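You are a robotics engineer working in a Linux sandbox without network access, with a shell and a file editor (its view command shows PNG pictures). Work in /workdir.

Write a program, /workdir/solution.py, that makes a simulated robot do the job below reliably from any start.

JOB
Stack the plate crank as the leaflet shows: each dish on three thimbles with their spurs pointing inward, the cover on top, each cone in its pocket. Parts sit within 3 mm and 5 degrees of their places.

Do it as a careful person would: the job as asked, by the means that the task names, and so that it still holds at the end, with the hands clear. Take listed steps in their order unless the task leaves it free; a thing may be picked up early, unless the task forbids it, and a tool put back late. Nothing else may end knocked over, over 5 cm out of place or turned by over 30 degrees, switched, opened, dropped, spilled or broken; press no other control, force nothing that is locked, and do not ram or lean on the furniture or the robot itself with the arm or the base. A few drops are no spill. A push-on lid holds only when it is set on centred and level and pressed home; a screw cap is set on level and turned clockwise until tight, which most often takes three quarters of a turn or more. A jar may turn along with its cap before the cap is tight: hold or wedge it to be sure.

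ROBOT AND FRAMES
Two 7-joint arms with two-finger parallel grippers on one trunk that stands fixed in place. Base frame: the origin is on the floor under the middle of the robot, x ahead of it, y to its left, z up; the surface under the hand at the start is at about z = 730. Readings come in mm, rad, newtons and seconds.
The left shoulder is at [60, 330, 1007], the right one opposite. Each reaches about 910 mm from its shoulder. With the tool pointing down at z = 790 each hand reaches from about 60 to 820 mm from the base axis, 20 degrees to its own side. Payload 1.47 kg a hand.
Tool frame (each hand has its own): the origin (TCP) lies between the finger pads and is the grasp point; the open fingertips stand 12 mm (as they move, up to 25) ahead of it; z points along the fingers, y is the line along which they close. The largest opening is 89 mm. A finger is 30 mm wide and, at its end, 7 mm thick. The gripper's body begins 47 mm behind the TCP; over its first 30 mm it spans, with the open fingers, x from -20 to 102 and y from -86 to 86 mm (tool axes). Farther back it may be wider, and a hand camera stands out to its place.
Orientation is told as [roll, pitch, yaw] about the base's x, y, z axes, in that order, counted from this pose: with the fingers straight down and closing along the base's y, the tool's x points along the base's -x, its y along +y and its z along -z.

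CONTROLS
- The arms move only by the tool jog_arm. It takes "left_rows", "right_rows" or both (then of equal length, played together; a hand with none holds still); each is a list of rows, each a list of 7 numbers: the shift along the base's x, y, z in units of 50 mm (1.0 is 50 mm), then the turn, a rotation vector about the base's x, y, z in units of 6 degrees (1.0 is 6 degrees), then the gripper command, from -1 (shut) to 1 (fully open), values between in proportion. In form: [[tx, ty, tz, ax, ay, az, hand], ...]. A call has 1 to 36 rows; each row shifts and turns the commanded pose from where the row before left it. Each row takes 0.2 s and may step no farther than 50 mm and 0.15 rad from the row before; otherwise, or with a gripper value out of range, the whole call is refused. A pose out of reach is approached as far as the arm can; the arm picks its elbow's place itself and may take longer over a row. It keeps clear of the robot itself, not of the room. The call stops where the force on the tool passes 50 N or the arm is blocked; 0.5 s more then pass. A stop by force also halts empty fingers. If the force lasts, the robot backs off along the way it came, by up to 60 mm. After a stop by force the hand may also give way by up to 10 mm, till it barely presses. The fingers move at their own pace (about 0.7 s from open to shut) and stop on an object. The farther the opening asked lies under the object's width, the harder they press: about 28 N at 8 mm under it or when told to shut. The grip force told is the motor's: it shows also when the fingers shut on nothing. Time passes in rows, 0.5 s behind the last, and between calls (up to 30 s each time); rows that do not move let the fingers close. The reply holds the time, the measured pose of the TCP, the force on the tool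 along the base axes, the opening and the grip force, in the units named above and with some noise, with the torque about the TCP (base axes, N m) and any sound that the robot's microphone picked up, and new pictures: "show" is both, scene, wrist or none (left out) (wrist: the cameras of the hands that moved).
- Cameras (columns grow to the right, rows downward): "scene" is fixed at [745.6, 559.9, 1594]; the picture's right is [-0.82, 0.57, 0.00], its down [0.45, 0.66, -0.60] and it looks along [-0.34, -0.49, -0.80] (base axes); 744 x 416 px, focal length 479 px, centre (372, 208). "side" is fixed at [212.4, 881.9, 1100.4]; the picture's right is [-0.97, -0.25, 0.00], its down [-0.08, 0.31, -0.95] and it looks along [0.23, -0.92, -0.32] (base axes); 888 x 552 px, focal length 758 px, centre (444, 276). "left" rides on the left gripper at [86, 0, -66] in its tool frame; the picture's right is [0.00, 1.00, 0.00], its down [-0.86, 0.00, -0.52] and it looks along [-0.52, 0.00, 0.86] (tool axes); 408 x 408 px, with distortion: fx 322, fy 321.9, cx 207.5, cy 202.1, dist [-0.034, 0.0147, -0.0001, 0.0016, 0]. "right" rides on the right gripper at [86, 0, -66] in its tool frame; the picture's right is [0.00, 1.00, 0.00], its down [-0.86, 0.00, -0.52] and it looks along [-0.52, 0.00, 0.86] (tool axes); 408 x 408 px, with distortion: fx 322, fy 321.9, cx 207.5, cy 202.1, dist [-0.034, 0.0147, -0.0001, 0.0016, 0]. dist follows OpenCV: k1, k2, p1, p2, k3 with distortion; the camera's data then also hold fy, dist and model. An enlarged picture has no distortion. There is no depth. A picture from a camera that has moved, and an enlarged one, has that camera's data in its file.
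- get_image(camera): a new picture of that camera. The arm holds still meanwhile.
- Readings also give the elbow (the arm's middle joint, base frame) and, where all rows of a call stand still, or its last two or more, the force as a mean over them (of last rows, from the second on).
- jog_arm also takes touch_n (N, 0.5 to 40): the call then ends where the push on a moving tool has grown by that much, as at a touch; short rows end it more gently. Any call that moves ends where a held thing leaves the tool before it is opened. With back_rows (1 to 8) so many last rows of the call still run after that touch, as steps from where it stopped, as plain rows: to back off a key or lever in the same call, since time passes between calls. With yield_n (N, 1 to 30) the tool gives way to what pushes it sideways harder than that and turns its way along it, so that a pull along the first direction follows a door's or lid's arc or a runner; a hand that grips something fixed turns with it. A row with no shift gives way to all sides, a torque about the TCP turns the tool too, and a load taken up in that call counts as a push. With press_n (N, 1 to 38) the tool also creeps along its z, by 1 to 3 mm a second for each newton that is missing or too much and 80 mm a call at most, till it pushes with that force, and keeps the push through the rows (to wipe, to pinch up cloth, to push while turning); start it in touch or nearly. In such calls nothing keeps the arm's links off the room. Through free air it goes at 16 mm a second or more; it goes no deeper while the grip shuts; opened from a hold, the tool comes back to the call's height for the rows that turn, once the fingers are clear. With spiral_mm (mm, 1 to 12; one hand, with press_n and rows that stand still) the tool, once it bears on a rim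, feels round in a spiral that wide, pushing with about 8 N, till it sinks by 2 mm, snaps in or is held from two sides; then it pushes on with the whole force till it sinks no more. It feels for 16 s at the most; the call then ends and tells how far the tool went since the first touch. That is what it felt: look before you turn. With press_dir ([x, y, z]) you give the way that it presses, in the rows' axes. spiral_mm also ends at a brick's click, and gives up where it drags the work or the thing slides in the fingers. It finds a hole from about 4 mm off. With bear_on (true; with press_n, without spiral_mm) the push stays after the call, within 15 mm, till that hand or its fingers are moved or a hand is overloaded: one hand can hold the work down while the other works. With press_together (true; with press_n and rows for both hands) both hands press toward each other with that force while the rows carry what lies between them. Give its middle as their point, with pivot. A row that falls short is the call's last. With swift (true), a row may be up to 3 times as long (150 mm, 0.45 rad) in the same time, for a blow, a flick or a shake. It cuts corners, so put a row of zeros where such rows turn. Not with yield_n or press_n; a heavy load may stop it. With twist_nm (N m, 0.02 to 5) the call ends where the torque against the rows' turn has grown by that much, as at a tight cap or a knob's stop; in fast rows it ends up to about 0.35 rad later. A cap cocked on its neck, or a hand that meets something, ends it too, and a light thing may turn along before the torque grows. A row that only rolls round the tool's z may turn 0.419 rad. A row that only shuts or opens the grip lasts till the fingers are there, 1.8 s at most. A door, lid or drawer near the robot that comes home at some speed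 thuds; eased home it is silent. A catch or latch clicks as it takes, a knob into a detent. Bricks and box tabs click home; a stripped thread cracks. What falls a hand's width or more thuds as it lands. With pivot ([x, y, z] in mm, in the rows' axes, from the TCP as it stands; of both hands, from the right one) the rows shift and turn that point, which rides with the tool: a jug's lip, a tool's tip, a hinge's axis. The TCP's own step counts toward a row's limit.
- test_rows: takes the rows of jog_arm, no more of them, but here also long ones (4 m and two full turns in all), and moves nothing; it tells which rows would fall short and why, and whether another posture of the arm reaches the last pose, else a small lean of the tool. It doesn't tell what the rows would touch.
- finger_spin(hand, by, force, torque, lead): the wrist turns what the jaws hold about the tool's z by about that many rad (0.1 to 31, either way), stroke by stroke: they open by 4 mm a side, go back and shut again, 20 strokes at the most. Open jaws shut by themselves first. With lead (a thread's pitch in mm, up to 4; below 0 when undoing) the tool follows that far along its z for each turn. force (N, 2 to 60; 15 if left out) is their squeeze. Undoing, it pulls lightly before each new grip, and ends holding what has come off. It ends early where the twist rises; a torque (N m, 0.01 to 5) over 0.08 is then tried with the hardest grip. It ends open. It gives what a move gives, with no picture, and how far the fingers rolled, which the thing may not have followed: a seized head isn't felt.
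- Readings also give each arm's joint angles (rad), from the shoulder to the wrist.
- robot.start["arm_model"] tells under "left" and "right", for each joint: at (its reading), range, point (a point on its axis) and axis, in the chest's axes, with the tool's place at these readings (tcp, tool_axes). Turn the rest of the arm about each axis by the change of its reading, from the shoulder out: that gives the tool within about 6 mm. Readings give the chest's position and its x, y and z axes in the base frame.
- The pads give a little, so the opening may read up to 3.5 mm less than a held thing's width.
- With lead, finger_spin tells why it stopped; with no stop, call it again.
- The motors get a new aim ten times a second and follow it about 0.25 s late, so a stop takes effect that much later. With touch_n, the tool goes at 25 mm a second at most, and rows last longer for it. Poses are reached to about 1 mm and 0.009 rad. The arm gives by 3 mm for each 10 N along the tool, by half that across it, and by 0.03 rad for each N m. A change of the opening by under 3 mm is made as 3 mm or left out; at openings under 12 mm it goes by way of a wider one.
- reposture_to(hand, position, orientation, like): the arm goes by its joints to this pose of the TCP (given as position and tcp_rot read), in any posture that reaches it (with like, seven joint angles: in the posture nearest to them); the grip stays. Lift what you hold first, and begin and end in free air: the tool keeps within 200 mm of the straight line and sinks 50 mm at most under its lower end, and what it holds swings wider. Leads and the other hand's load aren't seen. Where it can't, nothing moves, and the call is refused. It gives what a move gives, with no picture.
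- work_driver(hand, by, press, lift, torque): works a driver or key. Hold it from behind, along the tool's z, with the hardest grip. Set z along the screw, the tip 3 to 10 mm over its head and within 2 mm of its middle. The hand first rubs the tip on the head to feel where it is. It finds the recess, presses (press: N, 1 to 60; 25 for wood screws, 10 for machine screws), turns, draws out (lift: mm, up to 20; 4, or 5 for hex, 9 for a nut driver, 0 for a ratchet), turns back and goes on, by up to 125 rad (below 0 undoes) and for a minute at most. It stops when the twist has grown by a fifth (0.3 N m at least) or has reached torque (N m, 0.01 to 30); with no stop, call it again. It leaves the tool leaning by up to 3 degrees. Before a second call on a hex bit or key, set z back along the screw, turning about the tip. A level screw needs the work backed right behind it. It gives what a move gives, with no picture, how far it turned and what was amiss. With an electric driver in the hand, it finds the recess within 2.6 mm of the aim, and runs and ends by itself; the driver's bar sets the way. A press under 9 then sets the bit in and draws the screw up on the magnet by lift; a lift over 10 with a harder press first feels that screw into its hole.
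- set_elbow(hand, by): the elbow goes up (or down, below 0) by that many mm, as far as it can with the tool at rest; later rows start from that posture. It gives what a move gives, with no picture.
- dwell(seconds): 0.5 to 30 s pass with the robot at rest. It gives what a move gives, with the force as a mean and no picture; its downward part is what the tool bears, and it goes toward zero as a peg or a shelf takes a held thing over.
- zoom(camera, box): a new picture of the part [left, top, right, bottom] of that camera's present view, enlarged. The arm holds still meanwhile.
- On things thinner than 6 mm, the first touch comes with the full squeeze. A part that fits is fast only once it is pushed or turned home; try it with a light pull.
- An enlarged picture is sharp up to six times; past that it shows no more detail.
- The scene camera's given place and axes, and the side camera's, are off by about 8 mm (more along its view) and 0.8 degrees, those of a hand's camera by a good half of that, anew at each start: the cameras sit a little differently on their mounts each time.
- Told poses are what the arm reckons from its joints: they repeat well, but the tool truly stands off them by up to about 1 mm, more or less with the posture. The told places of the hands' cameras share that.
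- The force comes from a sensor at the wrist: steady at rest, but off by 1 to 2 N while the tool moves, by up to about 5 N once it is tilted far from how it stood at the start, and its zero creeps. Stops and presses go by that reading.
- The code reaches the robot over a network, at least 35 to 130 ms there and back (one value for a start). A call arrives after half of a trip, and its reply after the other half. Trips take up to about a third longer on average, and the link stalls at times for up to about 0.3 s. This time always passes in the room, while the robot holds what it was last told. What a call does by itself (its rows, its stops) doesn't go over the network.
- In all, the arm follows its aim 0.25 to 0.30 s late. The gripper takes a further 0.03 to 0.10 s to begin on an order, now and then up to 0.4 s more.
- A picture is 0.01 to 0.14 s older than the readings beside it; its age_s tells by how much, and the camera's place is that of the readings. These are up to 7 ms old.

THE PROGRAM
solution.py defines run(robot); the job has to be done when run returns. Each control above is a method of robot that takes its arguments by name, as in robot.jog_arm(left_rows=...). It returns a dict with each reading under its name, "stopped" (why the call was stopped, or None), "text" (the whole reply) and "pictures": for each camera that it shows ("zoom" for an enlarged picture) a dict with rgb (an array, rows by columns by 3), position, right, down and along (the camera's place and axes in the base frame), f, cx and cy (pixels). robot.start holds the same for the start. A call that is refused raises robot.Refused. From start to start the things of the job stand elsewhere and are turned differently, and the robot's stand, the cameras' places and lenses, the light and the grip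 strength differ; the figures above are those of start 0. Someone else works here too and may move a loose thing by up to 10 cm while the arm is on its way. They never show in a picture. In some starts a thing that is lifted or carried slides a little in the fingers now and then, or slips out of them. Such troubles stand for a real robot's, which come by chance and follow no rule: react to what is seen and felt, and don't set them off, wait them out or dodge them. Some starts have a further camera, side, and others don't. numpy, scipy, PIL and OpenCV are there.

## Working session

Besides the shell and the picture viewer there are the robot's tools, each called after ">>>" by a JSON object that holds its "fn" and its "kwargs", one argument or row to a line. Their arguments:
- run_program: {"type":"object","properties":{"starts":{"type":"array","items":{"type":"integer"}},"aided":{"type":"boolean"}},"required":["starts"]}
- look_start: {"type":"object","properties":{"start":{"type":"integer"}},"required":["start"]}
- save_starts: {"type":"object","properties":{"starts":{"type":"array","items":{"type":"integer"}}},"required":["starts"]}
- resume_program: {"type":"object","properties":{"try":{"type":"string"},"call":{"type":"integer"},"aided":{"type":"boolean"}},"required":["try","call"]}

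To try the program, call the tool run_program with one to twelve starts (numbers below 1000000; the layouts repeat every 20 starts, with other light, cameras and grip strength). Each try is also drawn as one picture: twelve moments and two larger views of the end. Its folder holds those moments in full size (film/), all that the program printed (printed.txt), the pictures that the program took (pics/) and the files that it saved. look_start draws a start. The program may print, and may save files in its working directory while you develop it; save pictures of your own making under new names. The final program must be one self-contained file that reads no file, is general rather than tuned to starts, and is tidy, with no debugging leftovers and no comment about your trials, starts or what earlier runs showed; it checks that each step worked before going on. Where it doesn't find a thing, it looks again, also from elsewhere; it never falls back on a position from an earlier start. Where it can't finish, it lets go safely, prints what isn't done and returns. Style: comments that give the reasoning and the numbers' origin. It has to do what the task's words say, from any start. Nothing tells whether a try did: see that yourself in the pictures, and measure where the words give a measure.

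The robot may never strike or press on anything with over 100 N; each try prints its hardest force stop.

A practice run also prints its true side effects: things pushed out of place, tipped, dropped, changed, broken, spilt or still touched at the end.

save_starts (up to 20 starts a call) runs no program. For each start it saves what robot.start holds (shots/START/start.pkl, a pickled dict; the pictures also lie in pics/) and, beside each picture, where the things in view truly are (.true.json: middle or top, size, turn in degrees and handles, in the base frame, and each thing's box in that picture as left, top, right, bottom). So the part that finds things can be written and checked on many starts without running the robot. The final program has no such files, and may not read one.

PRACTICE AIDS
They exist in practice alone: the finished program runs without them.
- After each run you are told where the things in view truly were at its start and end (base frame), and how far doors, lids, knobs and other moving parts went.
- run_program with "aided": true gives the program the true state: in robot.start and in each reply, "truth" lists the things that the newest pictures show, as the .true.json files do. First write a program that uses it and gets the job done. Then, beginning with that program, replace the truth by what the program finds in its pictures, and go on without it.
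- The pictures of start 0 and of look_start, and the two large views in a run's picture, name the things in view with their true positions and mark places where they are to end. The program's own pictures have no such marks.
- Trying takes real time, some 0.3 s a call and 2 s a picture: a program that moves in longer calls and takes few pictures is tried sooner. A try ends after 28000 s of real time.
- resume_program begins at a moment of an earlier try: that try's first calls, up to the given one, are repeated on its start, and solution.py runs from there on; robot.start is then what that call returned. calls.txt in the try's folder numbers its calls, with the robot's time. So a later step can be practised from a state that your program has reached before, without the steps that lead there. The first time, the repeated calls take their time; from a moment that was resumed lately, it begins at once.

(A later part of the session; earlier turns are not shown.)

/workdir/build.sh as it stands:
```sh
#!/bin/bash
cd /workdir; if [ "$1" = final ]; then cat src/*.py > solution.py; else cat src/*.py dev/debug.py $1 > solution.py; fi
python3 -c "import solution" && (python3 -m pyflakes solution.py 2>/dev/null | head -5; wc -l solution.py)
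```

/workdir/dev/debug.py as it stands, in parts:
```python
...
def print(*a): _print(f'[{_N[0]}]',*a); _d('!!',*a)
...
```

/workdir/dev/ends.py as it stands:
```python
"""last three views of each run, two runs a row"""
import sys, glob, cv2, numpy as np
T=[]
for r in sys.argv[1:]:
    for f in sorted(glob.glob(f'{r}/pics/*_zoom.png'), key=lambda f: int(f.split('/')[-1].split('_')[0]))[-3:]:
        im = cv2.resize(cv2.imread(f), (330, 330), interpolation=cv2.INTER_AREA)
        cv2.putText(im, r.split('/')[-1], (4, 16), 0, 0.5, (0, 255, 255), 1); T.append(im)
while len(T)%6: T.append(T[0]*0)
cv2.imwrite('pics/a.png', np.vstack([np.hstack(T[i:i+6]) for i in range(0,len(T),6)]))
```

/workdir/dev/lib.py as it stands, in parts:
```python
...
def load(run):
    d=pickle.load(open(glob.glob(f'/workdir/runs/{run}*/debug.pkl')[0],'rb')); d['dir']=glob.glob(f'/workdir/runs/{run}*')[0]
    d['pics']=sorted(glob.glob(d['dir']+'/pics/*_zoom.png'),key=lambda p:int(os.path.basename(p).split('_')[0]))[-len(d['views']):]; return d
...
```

>>> {"fn": "run_program", "kwargs": {
  "starts": [183,175,188,189],
  "aided": true
}}

```text
start 183: the program ran to its end; ended at 896 s after 599 calls; force stops 0; side effects: none; picture: runs/062_start183/film.png
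truly, at the start (base frame, mm): crank base middle [454.0, -104.0, 754.0], turned -7.0 degrees; kiln thimble middle [355.0, -343.0, 761.0], turned 145.0 degrees; kiln thimble middle [374.0, -284.0, 761.0], turned 82.0 degrees; kiln thimble middle [597.0, -171.0, 761.0], turned -117.0 degrees; glazed dish middle [382.0, 233.0, 750.0], turned 90.0 degrees; kiln thimble middle [406.0, -359.0, 761.0], turned -7.0 degrees; kiln thimble middle [476.0, -363.0, 761.0], turned 12.0 degrees; kiln thimble middle [535.0, -302.0, 761.0], turned 143.0 degrees; glazed dish middle [524.0, 59.0, 750.0], turned -91.0 degrees; kiln thimble middle [374.0, -436.0, 761.0], turned 116.0 degrees; kiln thimble middle [506.0, -439.0, 761.0], turned 172.0 degrees; kiln thimble middle [627.0, -540.0, 761.0], turned 152.0 degrees; glazed dish middle [399.0, 62.0, 750.0], turned -91.0 degrees; kiln thimble middle [556.0, -435.0, 761.0], turned 161.0 degrees; kiln thimble middle [662.0, -460.0, 761.0], turned -104.0 degrees; kiln thimble middle [340.0, -515.0, 761.0], turned 163.0 degrees
truly, at the end (base frame, mm): crank base middle [454.0, -104.0, 754.0], turned -7.0 degrees; kiln thimble middle [495.0, -119.0, 807.0], turned 53.0 degrees; kiln thimble middle [463.0, -41.0, 777.0], turned 173.0 degrees; kiln thimble middle [495.0, -120.0, 777.0], turned 53.0 degrees; glazed dish middle [456.0, -90.0, 775.0], turned -83.0 degrees; kiln thimble middle [411.0, -109.0, 807.0], turned -67.0 degrees; kiln thimble middle [463.0, -42.0, 807.0], turned 173.0 degrees; kiln thimble middle [411.0, -109.0, 777.0], turned -67.0 degrees; glazed dish middle [456.0, -90.0, 805.0], turned -145.0 degrees; kiln thimble middle [463.0, -42.0, 837.0], turned 173.0 degrees; kiln thimble middle [496.0, -119.0,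 837.0], turned 53.0 degrees; kiln thimble middle [411.0, -109.0, 867.0], turned -66.0 degrees; glazed dish middle [456.0, -90.0, 835.0], turned -99.0 degrees; kiln thimble middle [411.0, -109.0, 837.0], turned -67.0 degrees; kiln thimble middle [496.0, -119.0, 867.0], turned 53.0 degrees; kiln thimble middle [463.0, -42.0, 867.0], turned 173.0 degrees
DAZZLE right 7.0 0.7398716839677048
[593] The crank is stacked.

start 175: the program ran to its end; ended at 977 s after 618 calls; force stops 0; side effects: none; picture: runs/062_start175/film.png
truly, at the start (base frame, mm): crank base middle [467.0, -85.0, 754.0], turned -90.0 degrees; kiln thimble middle [352.0, -216.0, 761.0], turned -161.0 degrees; kiln thimble middle [491.0, -212.0, 761.0], turned 167.0 degrees; kiln thimble middle [561.0, -256.0, 761.0], turned 127.0 degrees; glazed dish middle [354.0, 234.0, 750.0], turned 82.0 degrees; kiln thimble middle [424.0, -206.0, 761.0], turned 90.0 degrees; kiln thimble middle [455.0, -324.0, 761.0], turned 143.0 degrees; kiln thimble middle [512.0, -327.0, 761.0], turned -50.0 degrees; glazed dish middle [515.0, 105.0, 750.0], turned -90.0 degrees; kiln thimble middle [508.0, -398.0, 761.0], turned -173.0 degrees; kiln thimble middle [582.0, -350.0, 761.0], turned 144.0 degrees; kiln thimble middle [643.0, -428.0, 761.0], turned -110.0 degrees; glazed dish middle [406.0, 97.0, 750.0], turned -89.0 degrees; kiln thimble middle [370.0, -452.0, 761.0], turned -167.0 degrees; kiln thimble middle [431.0, -478.0, 761.0], turned -9.0 degrees; kiln thimble middle [446.0, -422.0, 761.0], turned -3.0 degrees
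truly, at the end (base frame, mm): crank base middle [467.0, -85.0, 754.0], turned -90.0 degrees; kiln thimble middle [457.0, -127.0, 807.0], turned -30.0 degrees; kiln thimble middle [457.0, -128.0, 777.0], turned -30.0 degrees; kiln thimble middle [457.0, -43.0, 777.0], turned -150.0 degrees; glazed dish middle [482.0, -85.0, 775.0], turned 36.0 degrees; kiln thimble middle [530.0, -85.0, 777.0], turned 91.0 degrees; kiln thimble middle [531.0, -85.0, 807.0], turned 91.0 degrees; kiln thimble middle [458.0, -43.0, 807.0], turned -150.0 degrees; glazed dish middle [482.0, -85.0, 805.0], turned -121.0 degrees; kiln thimble middle [531.0, -84.0, 837.0], turned 89.0 degrees; kiln thimble middle [457.0, -127.0, 837.0], turned -29.0 degrees; kiln thimble middle [458.0, -127.0, 867.0], turned -31.0 degrees; glazed dish middle [482.0, -85.0, 835.0], turned -74.0 degrees; kiln thimble middle [531.0, -85.0, 867.0], turned 89.0 degrees; kiln thimble middle [458.0, -44.0, 867.0], turned -150.0 degrees; kiln thimble middle [458.0, -44.0, 837.0], turned -150.0 degrees
DAZZLE right 6.0 0.802642012687428
[151] Trying again: the thimble isn't where it was seen.
[613] The crank is stacked.

start 188: the program ran to its end; ended at 1128 s after 679 calls; force stops 0; side effects: none; picture: runs/062_start188/film.png
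truly, at the start (base frame, mm): crank base middle [496.0, -13.0, 754.0], turned 92.0 degrees; kiln thimble middle [426.0, -196.0, 761.0], turned 95.0 degrees; kiln thimble middle [501.0, -169.0, 761.0], turned -69.0 degrees; kiln thimble middle [598.0, -173.0, 761.0], turned 144.0 degrees; glazed dish middle [427.0, 309.0, 750.0], turned -81.0 degrees; kiln thimble middle [426.0, -269.0, 761.0], turned 106.0 degrees; kiln thimble middle [505.0, -274.0, 761.0], turned 143.0 degrees; kiln thimble middle [644.0, -72.0, 761.0], turned 179.0 degrees; glazed dish middle [679.0, 144.0, 750.0], turned -5.0 degrees; kiln thimble middle [385.0, -347.0, 761.0], turned 35.0 degrees; kiln thimble middle [486.0, -336.0, 761.0], turned 168.0 degrees; kiln thimble middle [698.0, -444.0, 761.0], turned 123.0 degrees; glazed dish middle [440.0, 155.0, 750.0], turned -90.0 degrees; kiln thimble middle [623.0, -359.0, 761.0], turned -6.0 degrees; kiln thimble middle [721.0, -292.0, 761.0], turned -70.0 degrees; kiln thimble middle [523.0, -441.0, 761.0], turned 129.0 degrees
truly, at the end (base frame, mm): crank base middle [496.0, -13.0, 754.0], turned 92.0 degrees; kiln thimble middle [508.0, -55.0, 777.0], turned 33.0 degrees; kiln thimble middle [504.0, 29.0, 777.0], turned 152.0 degrees; kiln thimble middle [504.0, 30.0, 807.0], turned 153.0 degrees; glazed dish middle [481.0, -14.0, 775.0], turned -19.0 degrees; kiln thimble middle [508.0, -55.0, 807.0], turned 33.0 degrees; kiln thimble middle [432.0, -15.0, 807.0], turned -87.0 degrees; kiln thimble middle [433.0, -15.0, 777.0], turned -87.0 degrees; glazed dish middle [481.0, -14.0, 805.0], turned 12.0 degrees; kiln thimble middle [432.0, -15.0, 837.0], turned -88.0 degrees; kiln thimble middle [504.0, 30.0, 837.0], turned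 154.0 degrees; kiln thimble middle [508.0, -54.0, 867.0], turned 33.0 degrees; glazed dish middle [481.0, -13.0, 835.0], turned -162.0 degrees; kiln thimble middle [503.0, 30.0, 867.0], turned 152.0 degrees; kiln thimble middle [508.0, -55.0, 837.0], turned 33.0 degrees; kiln thimble middle [433.0, -15.0, 867.0], turned -88.0 degrees
DAZZLE right 5.75 0.7290044694348328
[673] The crank is stacked.

start 189: the program ran to its end; ended at 1025 s after 601 calls; force stops 0; side effects: none; picture: runs/062_start189/film.png
truly, at the start (base frame, mm): crank base middle [456.0, -170.0, 754.0], turned -80.0 degrees; kiln thimble middle [314.0, -321.0, 761.0], turned 178.0 degrees; kiln thimble middle [403.0, -310.0, 761.0], turned 133.0 degrees; kiln thimble middle [476.0, -307.0, 761.0], turned 120.0 degrees; glazed dish middle [328.0, 273.0, 750.0], turned 99.0 degrees; kiln thimble middle [326.0, -379.0, 761.0], turned 107.0 degrees; kiln thimble middle [405.0, -383.0, 761.0], turned 144.0 degrees; kiln thimble middle [478.0, -381.0, 761.0], turned 131.0 degrees; glazed dish middle [564.0, 1.0, 750.0], turned -172.0 degrees; kiln thimble middle [328.0, -452.0, 761.0], turned 118.0 degrees; kiln thimble middle [398.0, -446.0, 761.0], turned 128.0 degrees; kiln thimble middle [593.0, -503.0, 761.0], turned -70.0 degrees; glazed dish middle [349.0, 13.0, 750.0], turned -74.0 degrees; kiln thimble middle [329.0, -526.0, 761.0], turned 129.0 degrees; kiln thimble middle [432.0, -533.0, 761.0], turned 96.0 degrees; kiln thimble middle [534.0, -535.0, 761.0], turned -62.0 degrees
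truly, at the end (base frame, mm): crank base middle [457.0, -170.0, 754.0], turned -80.0 degrees; kiln thimble middle [454.0, -213.0, 807.0], turned -20.0 degrees; kiln thimble middle [519.0, -159.0, 777.0], turned 100.0 degrees; kiln thimble middle [454.0, -213.0, 777.0], turned -20.0 degrees; glazed dish middle [471.0, -167.0, 775.0], turned 91.0 degrees; kiln thimble middle [440.0, -129.0, 807.0], turned -140.0 degrees; kiln thimble middle [520.0, -159.0, 807.0], turned 100.0 degrees; kiln thimble middle [440.0, -130.0, 777.0], turned -140.0 degrees; glazed dish middle [471.0, -167.0, 805.0], turned 139.0 degrees; kiln thimble middle [520.0, -159.0, 837.0], turned 100.0 degrees; kiln thimble middle [454.0, -213.0, 837.0], turned -20.0 degrees; kiln thimble middle [440.0, -130.0, 837.0], turned -140.0 degrees; glazed dish middle [470.0, -167.0, 835.0], turned -125.0 degrees; kiln thimble middle [519.0, -159.0, 867.0], turned 100.0 degrees; kiln thimble middle [440.0, -129.0, 867.0], turned -140.0 degrees; kiln thimble middle [454.0, -213.0, 867.0], turned -21.0 degrees
DAZZLE right 6.0 0.8175521434063822
[594] The crank is stacked.
```

```bash
cd /workdir && grep -h -i "unflip\|leaflet" runs/062_*/debug.txt runs/062_*/printed.txt | head -20; python3 - <<'E'
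import pickle,glob,numpy as np
for f in sorted(glob.glob('/workdir/runs/062*/debug.pkl')):
    t=pickle.load(open(f,'rb'))['things']
    b=[x[2] for x in t if x[0]=='base']; l=[x[2] for x in t if x[0]=='leaflet']
    print(f.split('/')[3], b[0][:2,3].round() if b else None, l[0][:2,3].round() if l else None)
E
python3 dev/ends.py runs/062_*; cat dev/debug.py | head -90
```

```text
[47 80s]   find_one v10 leaflet q0.61 L1568 (727.0,-65.4,730.0) y-2.0 t0.0 d(-1.0,-3.4,0.0|-0.0,-0.0,-0.5)
[51 85s]   find_one v10 leaflet q0.59 L1603 (729.2,-220.0,730.0) y-1.8 t0.0 d(1.2,2.0,0.0|0.0,-0.0,1.2)
[51 85s]   find_one v10 leaflet q0.46 L1647 (676.3,-227.9,730.0) y-1.6 t0.0 d(0.3,18.1,0.0|0.0,-0.0,-0.1)
[49 83s]   find_one v10 leaflet q0.74 L1708 (762.4,-50.3,730.1) y2.5 t0.0 d(2.4,-0.3,0.1|0.0,-0.0,1.0)
[49 86s]   find_one v10 leaflet q0.59 L1529 (691.1,-204.3,730.0) y-9.7 t0.0 d(7.1,9.7,0.0|-0.0,-0.0,2.3)
062_start175 [481. -85.] [727. -65.]
062_start183 [456. -90.] [ 729. -220.]
062_start188 [480. -13.] [762. -50.]
062_start189 [ 470. -168.] [ 691. -204.]

# ======== development hooks ========
import pickle, sys, time, builtins
_ARMS=[]; _LOG=[]; _VIEWS=[]; _T=[0.0]; _TRUTH=[None]; _N=[0]; _OUT=[]
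def _d(*a): _OUT.append(f'[{_N[0]} {_T[0]:.0f}s] '+' '.join(str(x) for x in a))
_print=print
def print(*a): _print(f'[{_N[0]}]',*a); _d('!!',*a)
def _ps(T): return f'({T[0,3]:.1f},{T[1,3]:.1f},{T[2,3]:.1f}) y{yaw_of(T):.1f} t{tilt_of(T):.1f}'
def _st(s): return f'd({s[0]:.1f},{s[1]:.1f},{s[2]:.1f}|'+','.join(f'{a:.1f}' for a in np.degrees(s[3:]))+')'
class _Robot:
    def __init__(s,r): s._r=r; s.start=r.start; s.Refused=r.Refused
    def __getattr__(s,n):
        f=getattr(s._r,n)
        def g(**k):
            r=f(**k); _N[0]+=1; _T[0]=r.get('time_s',_T[0])
            if r.get('truth'): _TRUTH[0]=r['truth']
            if 'right_elbow' in r: _ARMS.append([_N[0],n=='set_elbow']+[x for h in('left','right') for x in [*r[h+'_position'],*r[h+'_elbow'],*np.degrees(r[h+'_joint angles'])]])
            if r.get('stopped') and 'spiral_mm' not in k and ('touch_n' not in k or 'touch' not in r['stopped']): _d('STOP',r['stopped'],[(r[h+'_position'],r[h+'_opening']) for h in('left','right') if h+'_rows' in k])
            if 'spiral_mm' in k: _d('SPIRAL',r['text'][r['text'].find('right_elbow'):].replace('\n',' ')[35:400])
            for key in r:
                if 'sound' in key or 'heard' in key: _d('SOUND',key,r[key])
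                if 'fall short' in key: _d('short',str(r[key])[:170])
            return r
        return g
def _wrap(cls,name,after):
    f=getattr(cls,name) if cls else globals()[name]
    def g(*a,**k):
        t=time.process_time(); r=f(*a,**k); after(r,time.process_time()-t,*a,**k); return r
    setattr(cls,name,g) if cls else globals().__setitem__(name,g)
def _look(v,t,h,*a,**k):
    v.n=len(_VIEWS); _VIEWS.append(dict(call=_N[0],f=v.f,centre=v.centre,told_tool=v.told_tool,opening=h.opening,side=h.side,mount=h.mount,told_mount=h.told_mount,offset=h.offset,cast=h.cast,truth=_TRUTH[0]))
_wrap(Hand,'look',_look)
def _bf(r,t,thing,starts,views,spread,others,*a,**k):
    who=sys._getframe(2).f_code.co_name; _d(' ',who,f'v{views[0].n}',thing,f'q{r:.2f}',_ps(thing.pose),_st(np.kron(np.eye(2),(a[1] if len(a)>1 else np.eye(3)).T)@step_between(starts[0],thing.pose)),f'n{len(starts)}')
    _LOG.append((who,views[0].n,r,[(thing.kind,thing.pose)],[(o.kind,o.pose) for o in others],starts[0]))
_wrap(None,'best_fit',_bf)
_fit=fit
def fit(things,views,spread,others=(),*a,**k):
    p=things[0].pose; r=_fit(things,views,spread,others,*a,**k); who=sys._getframe(1).f_code.co_name
    if who in('measure_stack','calibrate','<genexpr>','find_one','weigh'):
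        if who in('measure_stack','calibrate') or who=='find_one' and r[0]>.45: _d(' ',who,f'v{views[0].n}',things[0],f'q{r[0]:.2f} L{r[1]:.0f}',_ps(things[0].pose),_st(step_between(p,things[0].pose)))
        if who=='measure_stack': _LOG.append((who,views[0].n,r[0],[(o.kind,o.pose) for o in things],[(o.kind,o.pose) for o in others],p))
    return r
_wrap(Hand,'feel',lambda r,t,h,goal,n,s,**k:_d('  feel',r,_st(step_between(goal,h.pose)),h.force,h.opening))
_wrap(Hand,'fingers',lambda r,t,h,o:_d('  fingers',o,h.opening,h.force))
def _plan(m,t,job,thing,goals,placing,chk=True):
    if not chk: return
    if m: _d('plan',thing,_ps(thing.pose),m.hand.side,f'cost {m.cost:.1f} to {_ps(m.goal)} L{np.degrees(norm(yaw_and_lean(m.start@m.grasp.tool)[1])):.0f}/{np.degrees(norm(yaw_and_lean(m.goal@m.grasp.tool)[1])):.0f} w{m.grasp.width} az{wrap(yaw_and_lean(m.grasp.tool)[0]-180):.0f} lean{np.degrees(np.arcsin(m.grasp.tool[2,0])):.0f} at{m.grasp.tool[:3,3].round()} tw {m.hand.twist(m.start@m.grasp.tool):.0f}/{m.hand.twist(m.goal@m.grasp.tool):.0f} {t:.1f}s')
    else: _d('plan',thing,_ps(thing.pose),'NONE',f'{t:.1f}s')
_wrap(Job,'plan',_plan)
_wrap(Bench,'take_stock',lambda r,t,b,*a,**k:_d('stock',f'{t:.0f}s',', '.join(f'{x} {x.pose[:3,3].round()}'+(f' t{tilt_of(x.pose):.0f}' if tilt_of(x.pose)>2 else '') for x in b.loose)))
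_JOB=[]
_wrap(Job,'__init__',lambda r,t,j,*a:_JOB.append(j))
_run=run
def run(robot):
    try: _run(_Robot(robot))
    finally:
        j=_JOB[0]; open('debug.txt','w').write('\n'.join(_OUT)+'\n')
        pickle.dump(dict(arms=_ARMS,log=_LOG,views=_VIEWS,things=[(t.kind,t.colour,t.pose) for t in [j.bench.board]+j.bench.standing() if t]),open('debug.pkl','wb'))
_wrap(Hand,'press_down',lambda r,t,h,n,s:_d('  press',s.round(1),h.pose[:3,3].round(1),h.force,h.opening))
def _ease(r,t,j,tool,u):
    _d('  eased',j.held,_st(step_between(tool,j.hand.pose)))
_wrap(Job,'ease_in',_ease)
_wrap(Hand,'unflip',lambda r,t,h:print('UNFLIP',h.side,h.joints.round()))
```

View /workdir/pics/a.png

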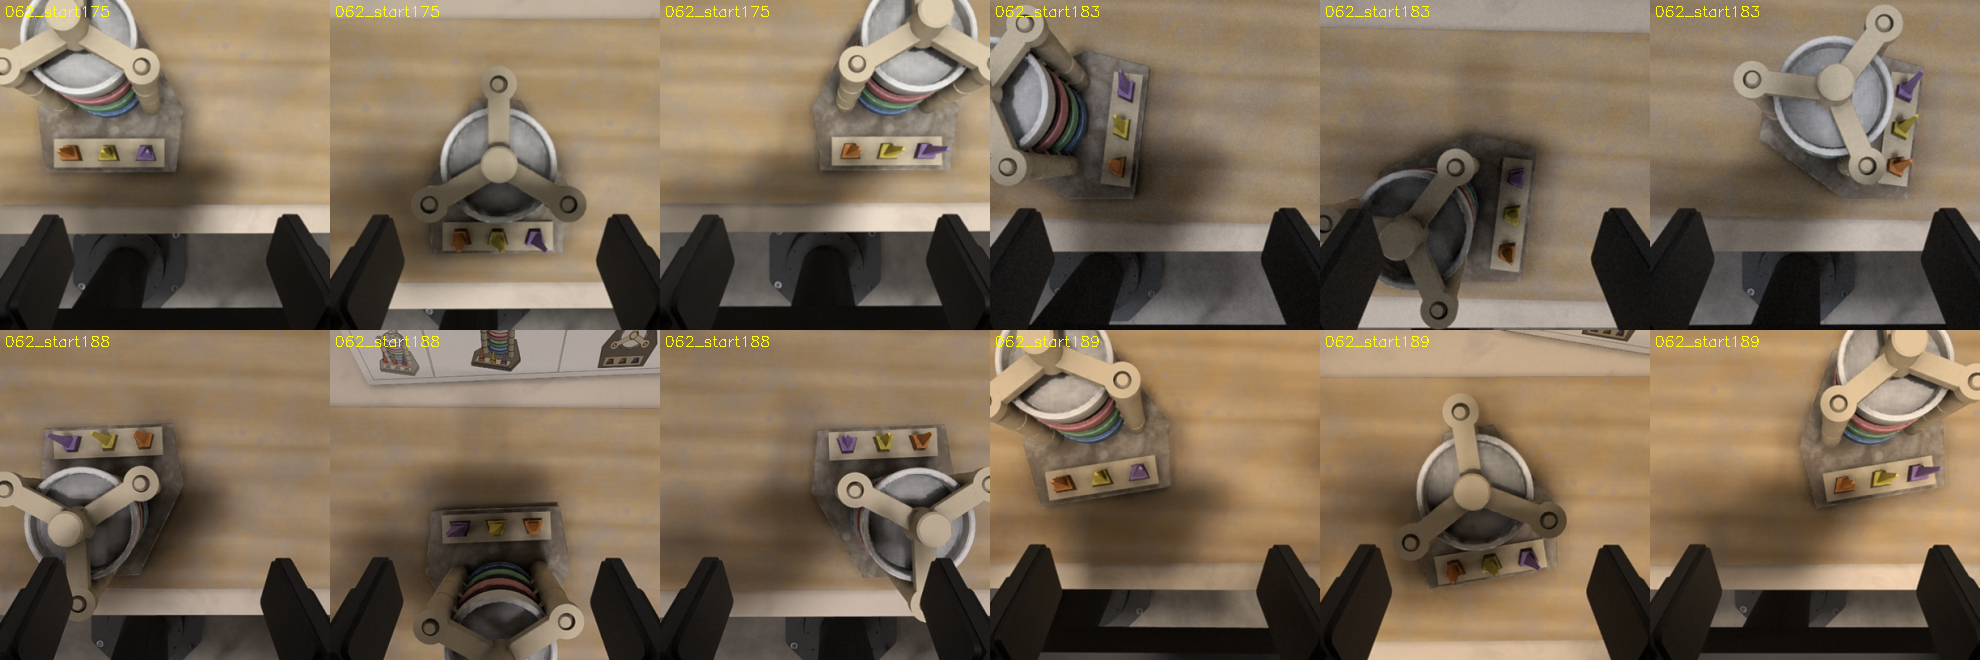

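```bash
cd /workdir && rm -rf /tmp/src_cand4 && cp -r src /tmp/src_cand4 && ./build.sh
```

```text
2047 solution.py
```

>>> {"fn": "run_program", "kwargs": {
  "starts": [195,192,189,188,183],
  "aided": true
}}

```text
start 195: the program ran to its end; ended at 877 s after 566 calls; force stops 0; side effects: none; picture: runs/063_start195/film.png
truly, at the start (base frame, mm): crank base middle [467.0, -85.0, 754.0], turned -90.0 degrees; kiln thimble middle [352.0, -216.0, 761.0], turned -161.0 degrees; kiln thimble middle [491.0, -212.0, 761.0], turned 167.0 degrees; kiln thimble middle [561.0, -256.0, 761.0], turned 127.0 degrees; glazed dish middle [354.0, 234.0, 750.0], turned 82.0 degrees; kiln thimble middle [424.0, -206.0, 761.0], turned 90.0 degrees; kiln thimble middle [455.0, -324.0, 761.0], turned 143.0 degrees; kiln thimble middle [512.0, -327.0, 761.0], turned -50.0 degrees; glazed dish middle [515.0, 105.0, 750.0], turned -90.0 degrees; kiln thimble middle [508.0, -398.0, 761.0], turned -173.0 degrees; kiln thimble middle [582.0, -350.0, 761.0], turned 144.0 degrees; kiln thimble middle [643.0, -428.0, 761.0], turned -110.0 degrees; glazed dish middle [406.0, 97.0, 750.0], turned -89.0 degrees; kiln thimble middle [370.0, -452.0, 761.0], turned -167.0 degrees; kiln thimble middle [431.0, -478.0, 761.0], turned -9.0 degrees; kiln thimble middle [446.0, -422.0, 761.0], turned -3.0 degrees
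truly, at the end (base frame, mm): crank base middle [467.0, -85.0, 754.0], turned -90.0 degrees; kiln thimble middle [457.0, -42.0, 777.0], turned -150.0 degrees; kiln thimble middle [456.0, -127.0, 777.0], turned -30.0 degrees; kiln thimble middle [457.0, -127.0, 807.0], turned -30.0 degrees; glazed dish middle [481.0, -85.0, 775.0], turned -53.0 degrees; kiln thimble middle [530.0, -85.0, 777.0], turned 90.0 degrees; kiln thimble middle [531.0, -85.0, 807.0], turned 91.0 degrees; kiln thimble middle [457.0, -42.0, 807.0], turned -150.0 degrees; glazed dish middle [482.0, -84.0, 805.0], turned -88.0 degrees; kiln thimble middle [531.0, -84.0, 837.0], turned 89.0 degrees; kiln thimble middle [456.0, -127.0, 837.0], turned -30.0 degrees; kiln thimble middle [457.0, -127.0, 867.0], turned -31.0 degrees; glazed dish middle [481.0, -85.0, 835.0], turned -74.0 degrees; kiln thimble middle [531.0, -84.0, 867.0], turned 90.0 degrees; kiln thimble middle [457.0, -43.0, 867.0], turned -150.0 degrees; kiln thimble middle [458.0, -43.0, 837.0], turned -150.0 degrees
[99] UNFLIP left [  7. -35.   6. 129.   3.  85.  -4.]
[561] The crank is stacked.

start 192: the program ran to its end; ended at 826 s after 580 calls; force stops 0; side effects: none; picture: runs/063_start192/film.png
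truly, at the start (base frame, mm): crank base middle [336.0, -126.0, 754.0], turned -4.0 degrees; kiln thimble middle [276.0, -296.0, 761.0], turned 95.0 degrees; kiln thimble middle [354.0, -305.0, 761.0], turned -53.0 degrees; kiln thimble middle [447.0, -353.0, 761.0], turned 65.0 degrees; glazed dish middle [292.0, 251.0, 750.0], turned -92.0 degrees; kiln thimble middle [276.0, -369.0, 761.0], turned 106.0 degrees; kiln thimble middle [351.0, -373.0, 761.0], turned -92.0 degrees; kiln thimble middle [463.0, -254.0, 761.0], turned 96.0 degrees; glazed dish middle [543.0, 0.0, 750.0], turned 71.0 degrees; kiln thimble middle [234.0, -441.0, 761.0], turned 12.0 degrees; kiln thimble middle [383.0, -458.0, 761.0], turned 48.0 degrees; kiln thimble middle [462.0, -445.0, 761.0], turned 72.0 degrees; glazed dish middle [334.0, 55.0, 750.0], turned 89.0 degrees; kiln thimble middle [297.0, -527.0, 761.0], turned 49.0 degrees; kiln thimble middle [483.0, -534.0, 761.0], turned 3.0 degrees; kiln thimble middle [562.0, -400.0, 761.0], turned -88.0 degrees
truly, at the end (base frame, mm): crank base middle [336.0, -126.0, 754.0], turned -4.0 degrees; kiln thimble middle [378.0, -139.0, 777.0], turned 56.0 degrees; kiln thimble middle [294.0, -134.0, 777.0], turned -63.0 degrees; kiln thimble middle [294.0, -134.0, 807.0], turned -64.0 degrees; glazed dish middle [337.0, -112.0, 775.0], turned -112.0 degrees; kiln thimble middle [378.0, -139.0, 807.0], turned 56.0 degrees; kiln thimble middle [341.0, -63.0, 807.0], turned 176.0 degrees; kiln thimble middle [341.0, -63.0, 777.0], turned 177.0 degrees; glazed dish middle [338.0, -112.0, 805.0], turned -9.0 degrees; kiln thimble middle [378.0, -140.0, 837.0], turned 56.0 degrees; kiln thimble middle [341.0, -63.0, 837.0], turned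 177.0 degrees; kiln thimble middle [379.0, -139.0, 867.0], turned 56.0 degrees; glazed dish middle [337.0, -112.0, 835.0], turned 84.0 degrees; kiln thimble middle [342.0, -63.0, 867.0], turned 176.0 degrees; kiln thimble middle [294.0, -134.0, 867.0], turned -64.0 degrees; kiln thimble middle [294.0, -134.0, 837.0], turned -64.0 degrees
[299] Trying again: the thimble isn't where it was seen.
[573] The crank is stacked.

start 189: the program ran to its end; ended at 938 s after 570 calls; force stops 0; side effects: none; picture: runs/063_start189/film.png
truly, at the start (base frame, mm): crank base middle [456.0, -170.0, 754.0], turned -80.0 degrees; kiln thimble middle [314.0, -321.0, 761.0], turned 178.0 degrees; kiln thimble middle [403.0, -310.0, 761.0], turned 133.0 degrees; kiln thimble middle [476.0, -307.0, 761.0], turned 120.0 degrees; glazed dish middle [328.0, 273.0, 750.0], turned 99.0 degrees; kiln thimble middle [326.0, -379.0, 761.0], turned 107.0 degrees; kiln thimble middle [405.0, -383.0, 761.0], turned 144.0 degrees; kiln thimble middle [478.0, -381.0, 761.0], turned 131.0 degrees; glazed dish middle [564.0, 1.0, 750.0], turned -172.0 degrees; kiln thimble middle [328.0, -452.0, 761.0], turned 118.0 degrees; kiln thimble middle [398.0, -446.0, 761.0], turned 128.0 degrees; kiln thimble middle [593.0, -503.0, 761.0], turned -70.0 degrees; glazed dish middle [349.0, 13.0, 750.0], turned -74.0 degrees; kiln thimble middle [329.0, -526.0, 761.0], turned 129.0 degrees; kiln thimble middle [432.0, -533.0, 761.0], turned 96.0 degrees; kiln thimble middle [534.0, -535.0, 761.0], turned -62.0 degrees
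truly, at the end (base frame, mm): crank base middle [457.0, -170.0, 754.0], turned -80.0 degrees; kiln thimble middle [454.0, -213.0, 807.0], turned -21.0 degrees; kiln thimble middle [520.0, -160.0, 777.0], turned 100.0 degrees; kiln thimble middle [454.0, -213.0, 777.0], turned -20.0 degrees; glazed dish middle [471.0, -168.0, 775.0], turned -57.0 degrees; kiln thimble middle [440.0, -130.0, 807.0], turned -140.0 degrees; kiln thimble middle [520.0, -160.0, 807.0], turned 100.0 degrees; kiln thimble middle [440.0, -130.0, 777.0], turned -140.0 degrees; glazed dish middle [471.0, -168.0, 805.0], turned 166.0 degrees; kiln thimble middle [520.0, -160.0, 837.0], turned 100.0 degrees; kiln thimble middle [454.0, -213.0, 837.0], turned -20.0 degrees; kiln thimble middle [441.0, -130.0, 837.0], turned -140.0 degrees; glazed dish middle [471.0, -168.0, 835.0], turned -79.0 degrees; kiln thimble middle [440.0, -130.0, 867.0], turned -140.0 degrees; kiln thimble middle [454.0, -214.0, 867.0], turned -20.0 degrees; kiln thimble middle [520.0, -159.0, 867.0], turned 99.0 degrees
[563] The crank is stacked.

start 188: the program ran to its end; ended at 1288 s after 760 calls; force stops 0; side effects: none; picture: runs/063_start188/film.png
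truly, at the start (base frame, mm): crank base middle [496.0, -13.0, 754.0], turned 92.0 degrees; kiln thimble middle [426.0, -196.0, 761.0], turned 95.0 degrees; kiln thimble middle [501.0, -169.0, 761.0], turned -69.0 degrees; kiln thimble middle [598.0, -173.0, 761.0], turned 144.0 degrees; glazed dish middle [427.0, 309.0, 750.0], turned -81.0 degrees; kiln thimble middle [426.0, -269.0, 761.0], turned 106.0 degrees; kiln thimble middle [505.0, -274.0, 761.0], turned 143.0 degrees; kiln thimble middle [644.0, -72.0, 761.0], turned 179.0 degrees; glazed dish middle [679.0, 144.0, 750.0], turned -5.0 degrees; kiln thimble middle [385.0, -347.0, 761.0], turned 35.0 degrees; kiln thimble middle [486.0, -336.0, 761.0], turned 168.0 degrees; kiln thimble middle [698.0, -444.0, 761.0], turned 123.0 degrees; glazed dish middle [440.0, 155.0, 750.0], turned -90.0 degrees; kiln thimble middle [623.0, -359.0, 761.0], turned -6.0 degrees; kiln thimble middle [721.0, -292.0, 761.0], turned -70.0 degrees; kiln thimble middle [523.0, -441.0, 761.0], turned 129.0 degrees
truly, at the end (base frame, mm): crank base middle [472.0, 6.0, 754.0], turned 92.0 degrees; kiln thimble middle [484.0, -35.0, 777.0], turned 32.0 degrees; kiln thimble middle [481.0, 49.0, 777.0], turned 153.0 degrees; kiln thimble middle [481.0, 50.0, 807.0], turned 152.0 degrees; glazed dish middle [458.0, 6.0, 775.0], turned -141.0 degrees; kiln thimble middle [409.0, 5.0, 807.0], turned -87.0 degrees; kiln thimble middle [484.0, -35.0, 807.0], turned 32.0 degrees; kiln thimble middle [409.0, 4.0, 777.0], turned -87.0 degrees; glazed dish middle [458.0, 6.0, 805.0], turned -109.0 degrees; kiln thimble middle [409.0, 5.0, 837.0], turned -88.0 degrees; kiln thimble middle [480.0, 50.0, 837.0], turned 153.0 degrees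; kiln thimble middle [484.0, -34.0, 867.0], turned 32.0 degrees; glazed dish middle [458.0, 6.0, 835.0], turned -116.0 degrees; kiln thimble middle [480.0, 50.0, 867.0], turned 152.0 degrees; kiln thimble middle [484.0, -35.0, 837.0], turned 32.0 degrees; kiln thimble middle [409.0, 6.0, 867.0], turned -87.0 degrees
[610] Trying again: the right hand ended 1 mm from its goal (stopped in row 2 (right hand): the held thing left the tool; the commanded pose is now the measured one).
[668] Trying again: the right hand ended 1 mm from its goal (stopped in row 2 (right hand): the held thing left the tool; the commanded pose is now the measured one).
[754] The crank is stacked.

start 183: the program ran to its end; ended at 789 s after 545 calls; force stops 0; side effects: none; picture: runs/063_start183/film.png
truly, at the start (base frame, mm): crank base middle [454.0, -104.0, 754.0], turned -7.0 degrees; kiln thimble middle [355.0, -343.0, 761.0], turned 145.0 degrees; kiln thimble middle [374.0, -284.0, 761.0], turned 82.0 degrees; kiln thimble middle [597.0, -171.0, 761.0], turned -117.0 degrees; glazed dish middle [382.0, 233.0, 750.0], turned 90.0 degrees; kiln thimble middle [406.0, -359.0, 761.0], turned -7.0 degrees; kiln thimble middle [476.0, -363.0, 761.0], turned 12.0 degrees; kiln thimble middle [535.0, -302.0, 761.0], turned 143.0 degrees; glazed dish middle [524.0, 59.0, 750.0], turned -91.0 degrees; kiln thimble middle [374.0, -436.0, 761.0], turned 116.0 degrees; kiln thimble middle [506.0, -439.0, 761.0], turned 172.0 degrees; kiln thimble middle [627.0, -540.0, 761.0], turned 152.0 degrees; glazed dish middle [399.0, 62.0, 750.0], turned -91.0 degrees; kiln thimble middle [556.0, -435.0, 761.0], turned 161.0 degrees; kiln thimble middle [662.0, -460.0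, 761.0], turned -104.0 degrees; kiln thimble middle [340.0, -515.0, 761.0], turned 163.0 degrees
truly, at the end (base frame, mm): crank base middle [454.0, -104.0, 754.0], turned -7.0 degrees; kiln thimble middle [496.0, -119.0, 807.0], turned 53.0 degrees; kiln thimble middle [462.0, -41.0, 777.0], turned 173.0 degrees; kiln thimble middle [496.0, -119.0, 777.0], turned 53.0 degrees; glazed dish middle [456.0, -89.0, 775.0], turned 9.0 degrees; kiln thimble middle [462.0, -41.0, 807.0], turned 173.0 degrees; kiln thimble middle [411.0, -109.0, 807.0], turned -68.0 degrees; kiln thimble middle [411.0, -109.0, 777.0], turned -67.0 degrees; glazed dish middle [456.0, -90.0, 805.0], turned -145.0 degrees; kiln thimble middle [463.0, -42.0, 837.0], turned 173.0 degrees; kiln thimble middle [496.0, -119.0, 837.0], turned 52.0 degrees; kiln thimble middle [412.0, -108.0, 867.0], turned -68.0 degrees; glazed dish middle [457.0, -90.0, 835.0], turned -175.0 degrees; kiln thimble middle [411.0, -108.0, 837.0], turned -67.0 degrees; kiln thimble middle [496.0, -120.0, 867.0], turned 52.0 degrees; kiln thimble middle [463.0, -42.0, 867.0], turned 174.0 degrees
[539] The crank is stacked.
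```

```bash
cd /workdir && grep -n "measure_stack.* base" runs/063_start188/debug.txt | awk '{print $1,$2,$6,$7,$8,$9,$10}' | awk 'NR%6==1' | head -30; grep -n "!!\|STOP\|SOUND" runs/063_start188/debug.txt; python3 dev/ends.py runs/063_*
```

```text
24:[99 170s] q0.73 L506 (456.9,5.9,742.2) y2.0 t0.0
43:[125 208s] q0.73 L211 (457.8,6.0,742.0) y2.2 t0.0
62:[144 233s] q0.62 L315 (458.4,6.7,742.8) y2.2 t0.0
81:[168 266s] q0.71 L461 (456.9,6.1,742.8) y2.1 t0.0
98:[192 302s] q0.70 L754 (458.6,6.3,741.8) y2.2 t0.0
117:[212 332s] q0.70 L701 (458.1,6.6,741.9) y2.5 t0.0
136:[232 365s] q0.73 L897 (458.0,6.1,742.5) y2.3 t0.0
155:[257 403s] q0.69 L1619 (456.6,5.9,742.1) y2.0 t0.1
172:[281 437s] q0.67 L689 (458.3,6.3,741.9) y2.3 t0.0
191:[304 470s] q0.61 L599 (458.0,7.3,742.2) y1.5 t0.0
212:[332 506s] q0.66 L710 (458.1,6.3,742.3) y2.3 t0.0
231:[352 531s] q0.61 L1134 (458.3,6.4,742.3) y2.5 t0.0
248:[373 563s] q0.60 L1280 (457.9,6.6,741.0) y2.3 t0.1
267:[395 598s] q0.58 L607 (457.8,7.5,741.7) y2.3 t0.0
286:[418 635s] q0.66 L974 (457.6,6.7,742.8) y2.4 t0.1
303:[443 672s] q0.67 L2096 (456.7,5.7,741.5) y1.9 t0.1
320:[464 703s] q0.63 L2254 (456.8,6.0,742.1) y1.8 t0.1
339:[488 736s] q0.65 L1199 (457.0,5.7,741.3) y2.3 t0.0
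370:[531 821s] q0.57 L1731 (457.5,5.6,741.9) y2.5 t0.0
400:[627 992s] q0.56 L9899 (458.9,6.1,741.9) y2.1 t0.2
454:[740 1260s] q0.61 L1413 (457.4,5.4,741.7) y2.4 t0.0
468:[754 1277s] q0.56 L10155 (459.0,6.3,742.1) y2.2 t0.2
1:[31 48s] STOP stopped in row 10 (right hand): the force on the tool changed by as much as was asked; the commanded pose now lies on the row's line, as far along as the tool got [([481.9, -12.7, 781.4], 0.0)]
8:[72 110s] STOP stopped in row 11 (left hand): the force on the tool changed by as much as was asked; the commanded pose now lies on the row's line, as far along as the tool got [([481.9, -13.9, 781.3], 0.0)]
29:[102 177s] STOP stopped in row 12 (left hand): the force on the tool changed by as much as was asked; the commanded pose now lies on the row's line, as far along as the tool got [([484.3, 56.9, 793.8], 22.0)]
48:[128 215s] STOP stopped in row 12 (right hand): the force on the tool changed by as much as was asked; the commanded pose now lies on the row's line, as far along as the tool got [([400.6, 3.4, 794.6], 22.0)]
67:[147 240s] STOP stopped in row 12 (right hand): the force on the tool changed by as much as was asked; the commanded pose now lies on the row's line, as far along as the tool got [([490.3, -42.6, 793.8], 22.0)]
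103:[195 308s] STOP stopped in row 12 (right hand): the force on the tool changed by as much as was asked; the commanded pose now lies on the row's line, as far along as the tool got [([485.6, 56.9, 824.4], 21.6)]
122:[215 339s] STOP stopped in row 12 (right hand): the force on the tool changed by as much as was asked; the commanded pose now lies on the row's line, as far along as the tool got [([400.0, 4.2, 823.7], 22.0)]
141:[235 372s] STOP stopped in row 12 (right hand): the force on the tool changed by as much as was asked; the commanded pose now lies on the row's line, as far along as the tool got [([489.9, -43.2, 823.7], 22.0)]
177:[284 444s] STOP stopped in row 12 (right hand): the force on the tool changed by as much as was asked; the commanded pose now lies on the row's line, as far along as the tool got [([484.8, 57.6, 853.1], 21.6)]
196:[307 476s] STOP stopped in row 12 (right hand): the force on the tool changed by as much as was asked; the commanded pose now lies on the row's line, as far along as the tool got [([401.2, 4.9, 854.2], 22.0)]
217:[335 512s] STOP stopped in row 12 (right hand): the force on the tool changed by as much as was asked; the commanded pose now lies on the row's line, as far along as the tool got [([489.6, -42.8, 854.4], 22.0)]
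253:[376 569s] STOP stopped in row 12 (right hand): the force on the tool changed by as much as was asked; the commanded pose now lies on the row's line, as far along as the tool got [([484.4, 58.8, 884.2], 22.0)]
272:[398 604s] STOP stopped in row 12 (right hand): the force on the tool changed by as much as was asked; the commanded pose now lies on the row's line, as far along as the tool got [([401.0, 5.8, 883.7], 21.6)]
325:[467 710s] STOP stopped in row 12 (left hand): the force on the tool changed by as much as was asked; the commanded pose now lies on the row's line, as far along as the tool got [([457.3, 5.8, 912.3], 25.5)]
344:[491 742s] STOP stopped in row 8 (right hand): the force on the tool changed by as much as was asked; the commanded pose now lies on the row's line, as far along as the tool got [([561.5, -31.7, 795.2], 21.1)]
375:[534 827s] STOP stopped in row 10 (right hand): the force on the tool changed by as much as was asked; the commanded pose now lies on the row's line, as far along as the tool got [([559.8, 12.0, 789.8], 20.9)]
394:[610 972s] STOP stopped in row 2 (right hand): the held thing left the tool; the commanded pose is now the measured one [([704.7, -346.5, 801.5], 0.0)]
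395:[610 972s] !! Trying again: the right hand ended 1 mm from its goal (stopped in row 2 (right hand): the held thing left the tool; the commanded pose is now the measured one).
418:[668 1104s] STOP stopped in row 2 (right hand): the held thing left the tool; the commanded pose is now the measured one [([597.3, -142.0, 839.3], 0.0)]
419:[668 1104s] !! Trying again: the right hand ended 1 mm from its goal (stopped in row 2 (right hand): the held thing left the tool; the commanded pose is now the measured one).
459:[743 1266s] STOP stopped in row 8 (right hand): the force on the tool changed by as much as was asked; the commanded pose now lies on the row's line, as far along as the tool got [([557.4, 56.2, 793.8], 20.9)]
473:[754 1277s] !! The crank is stacked.
```

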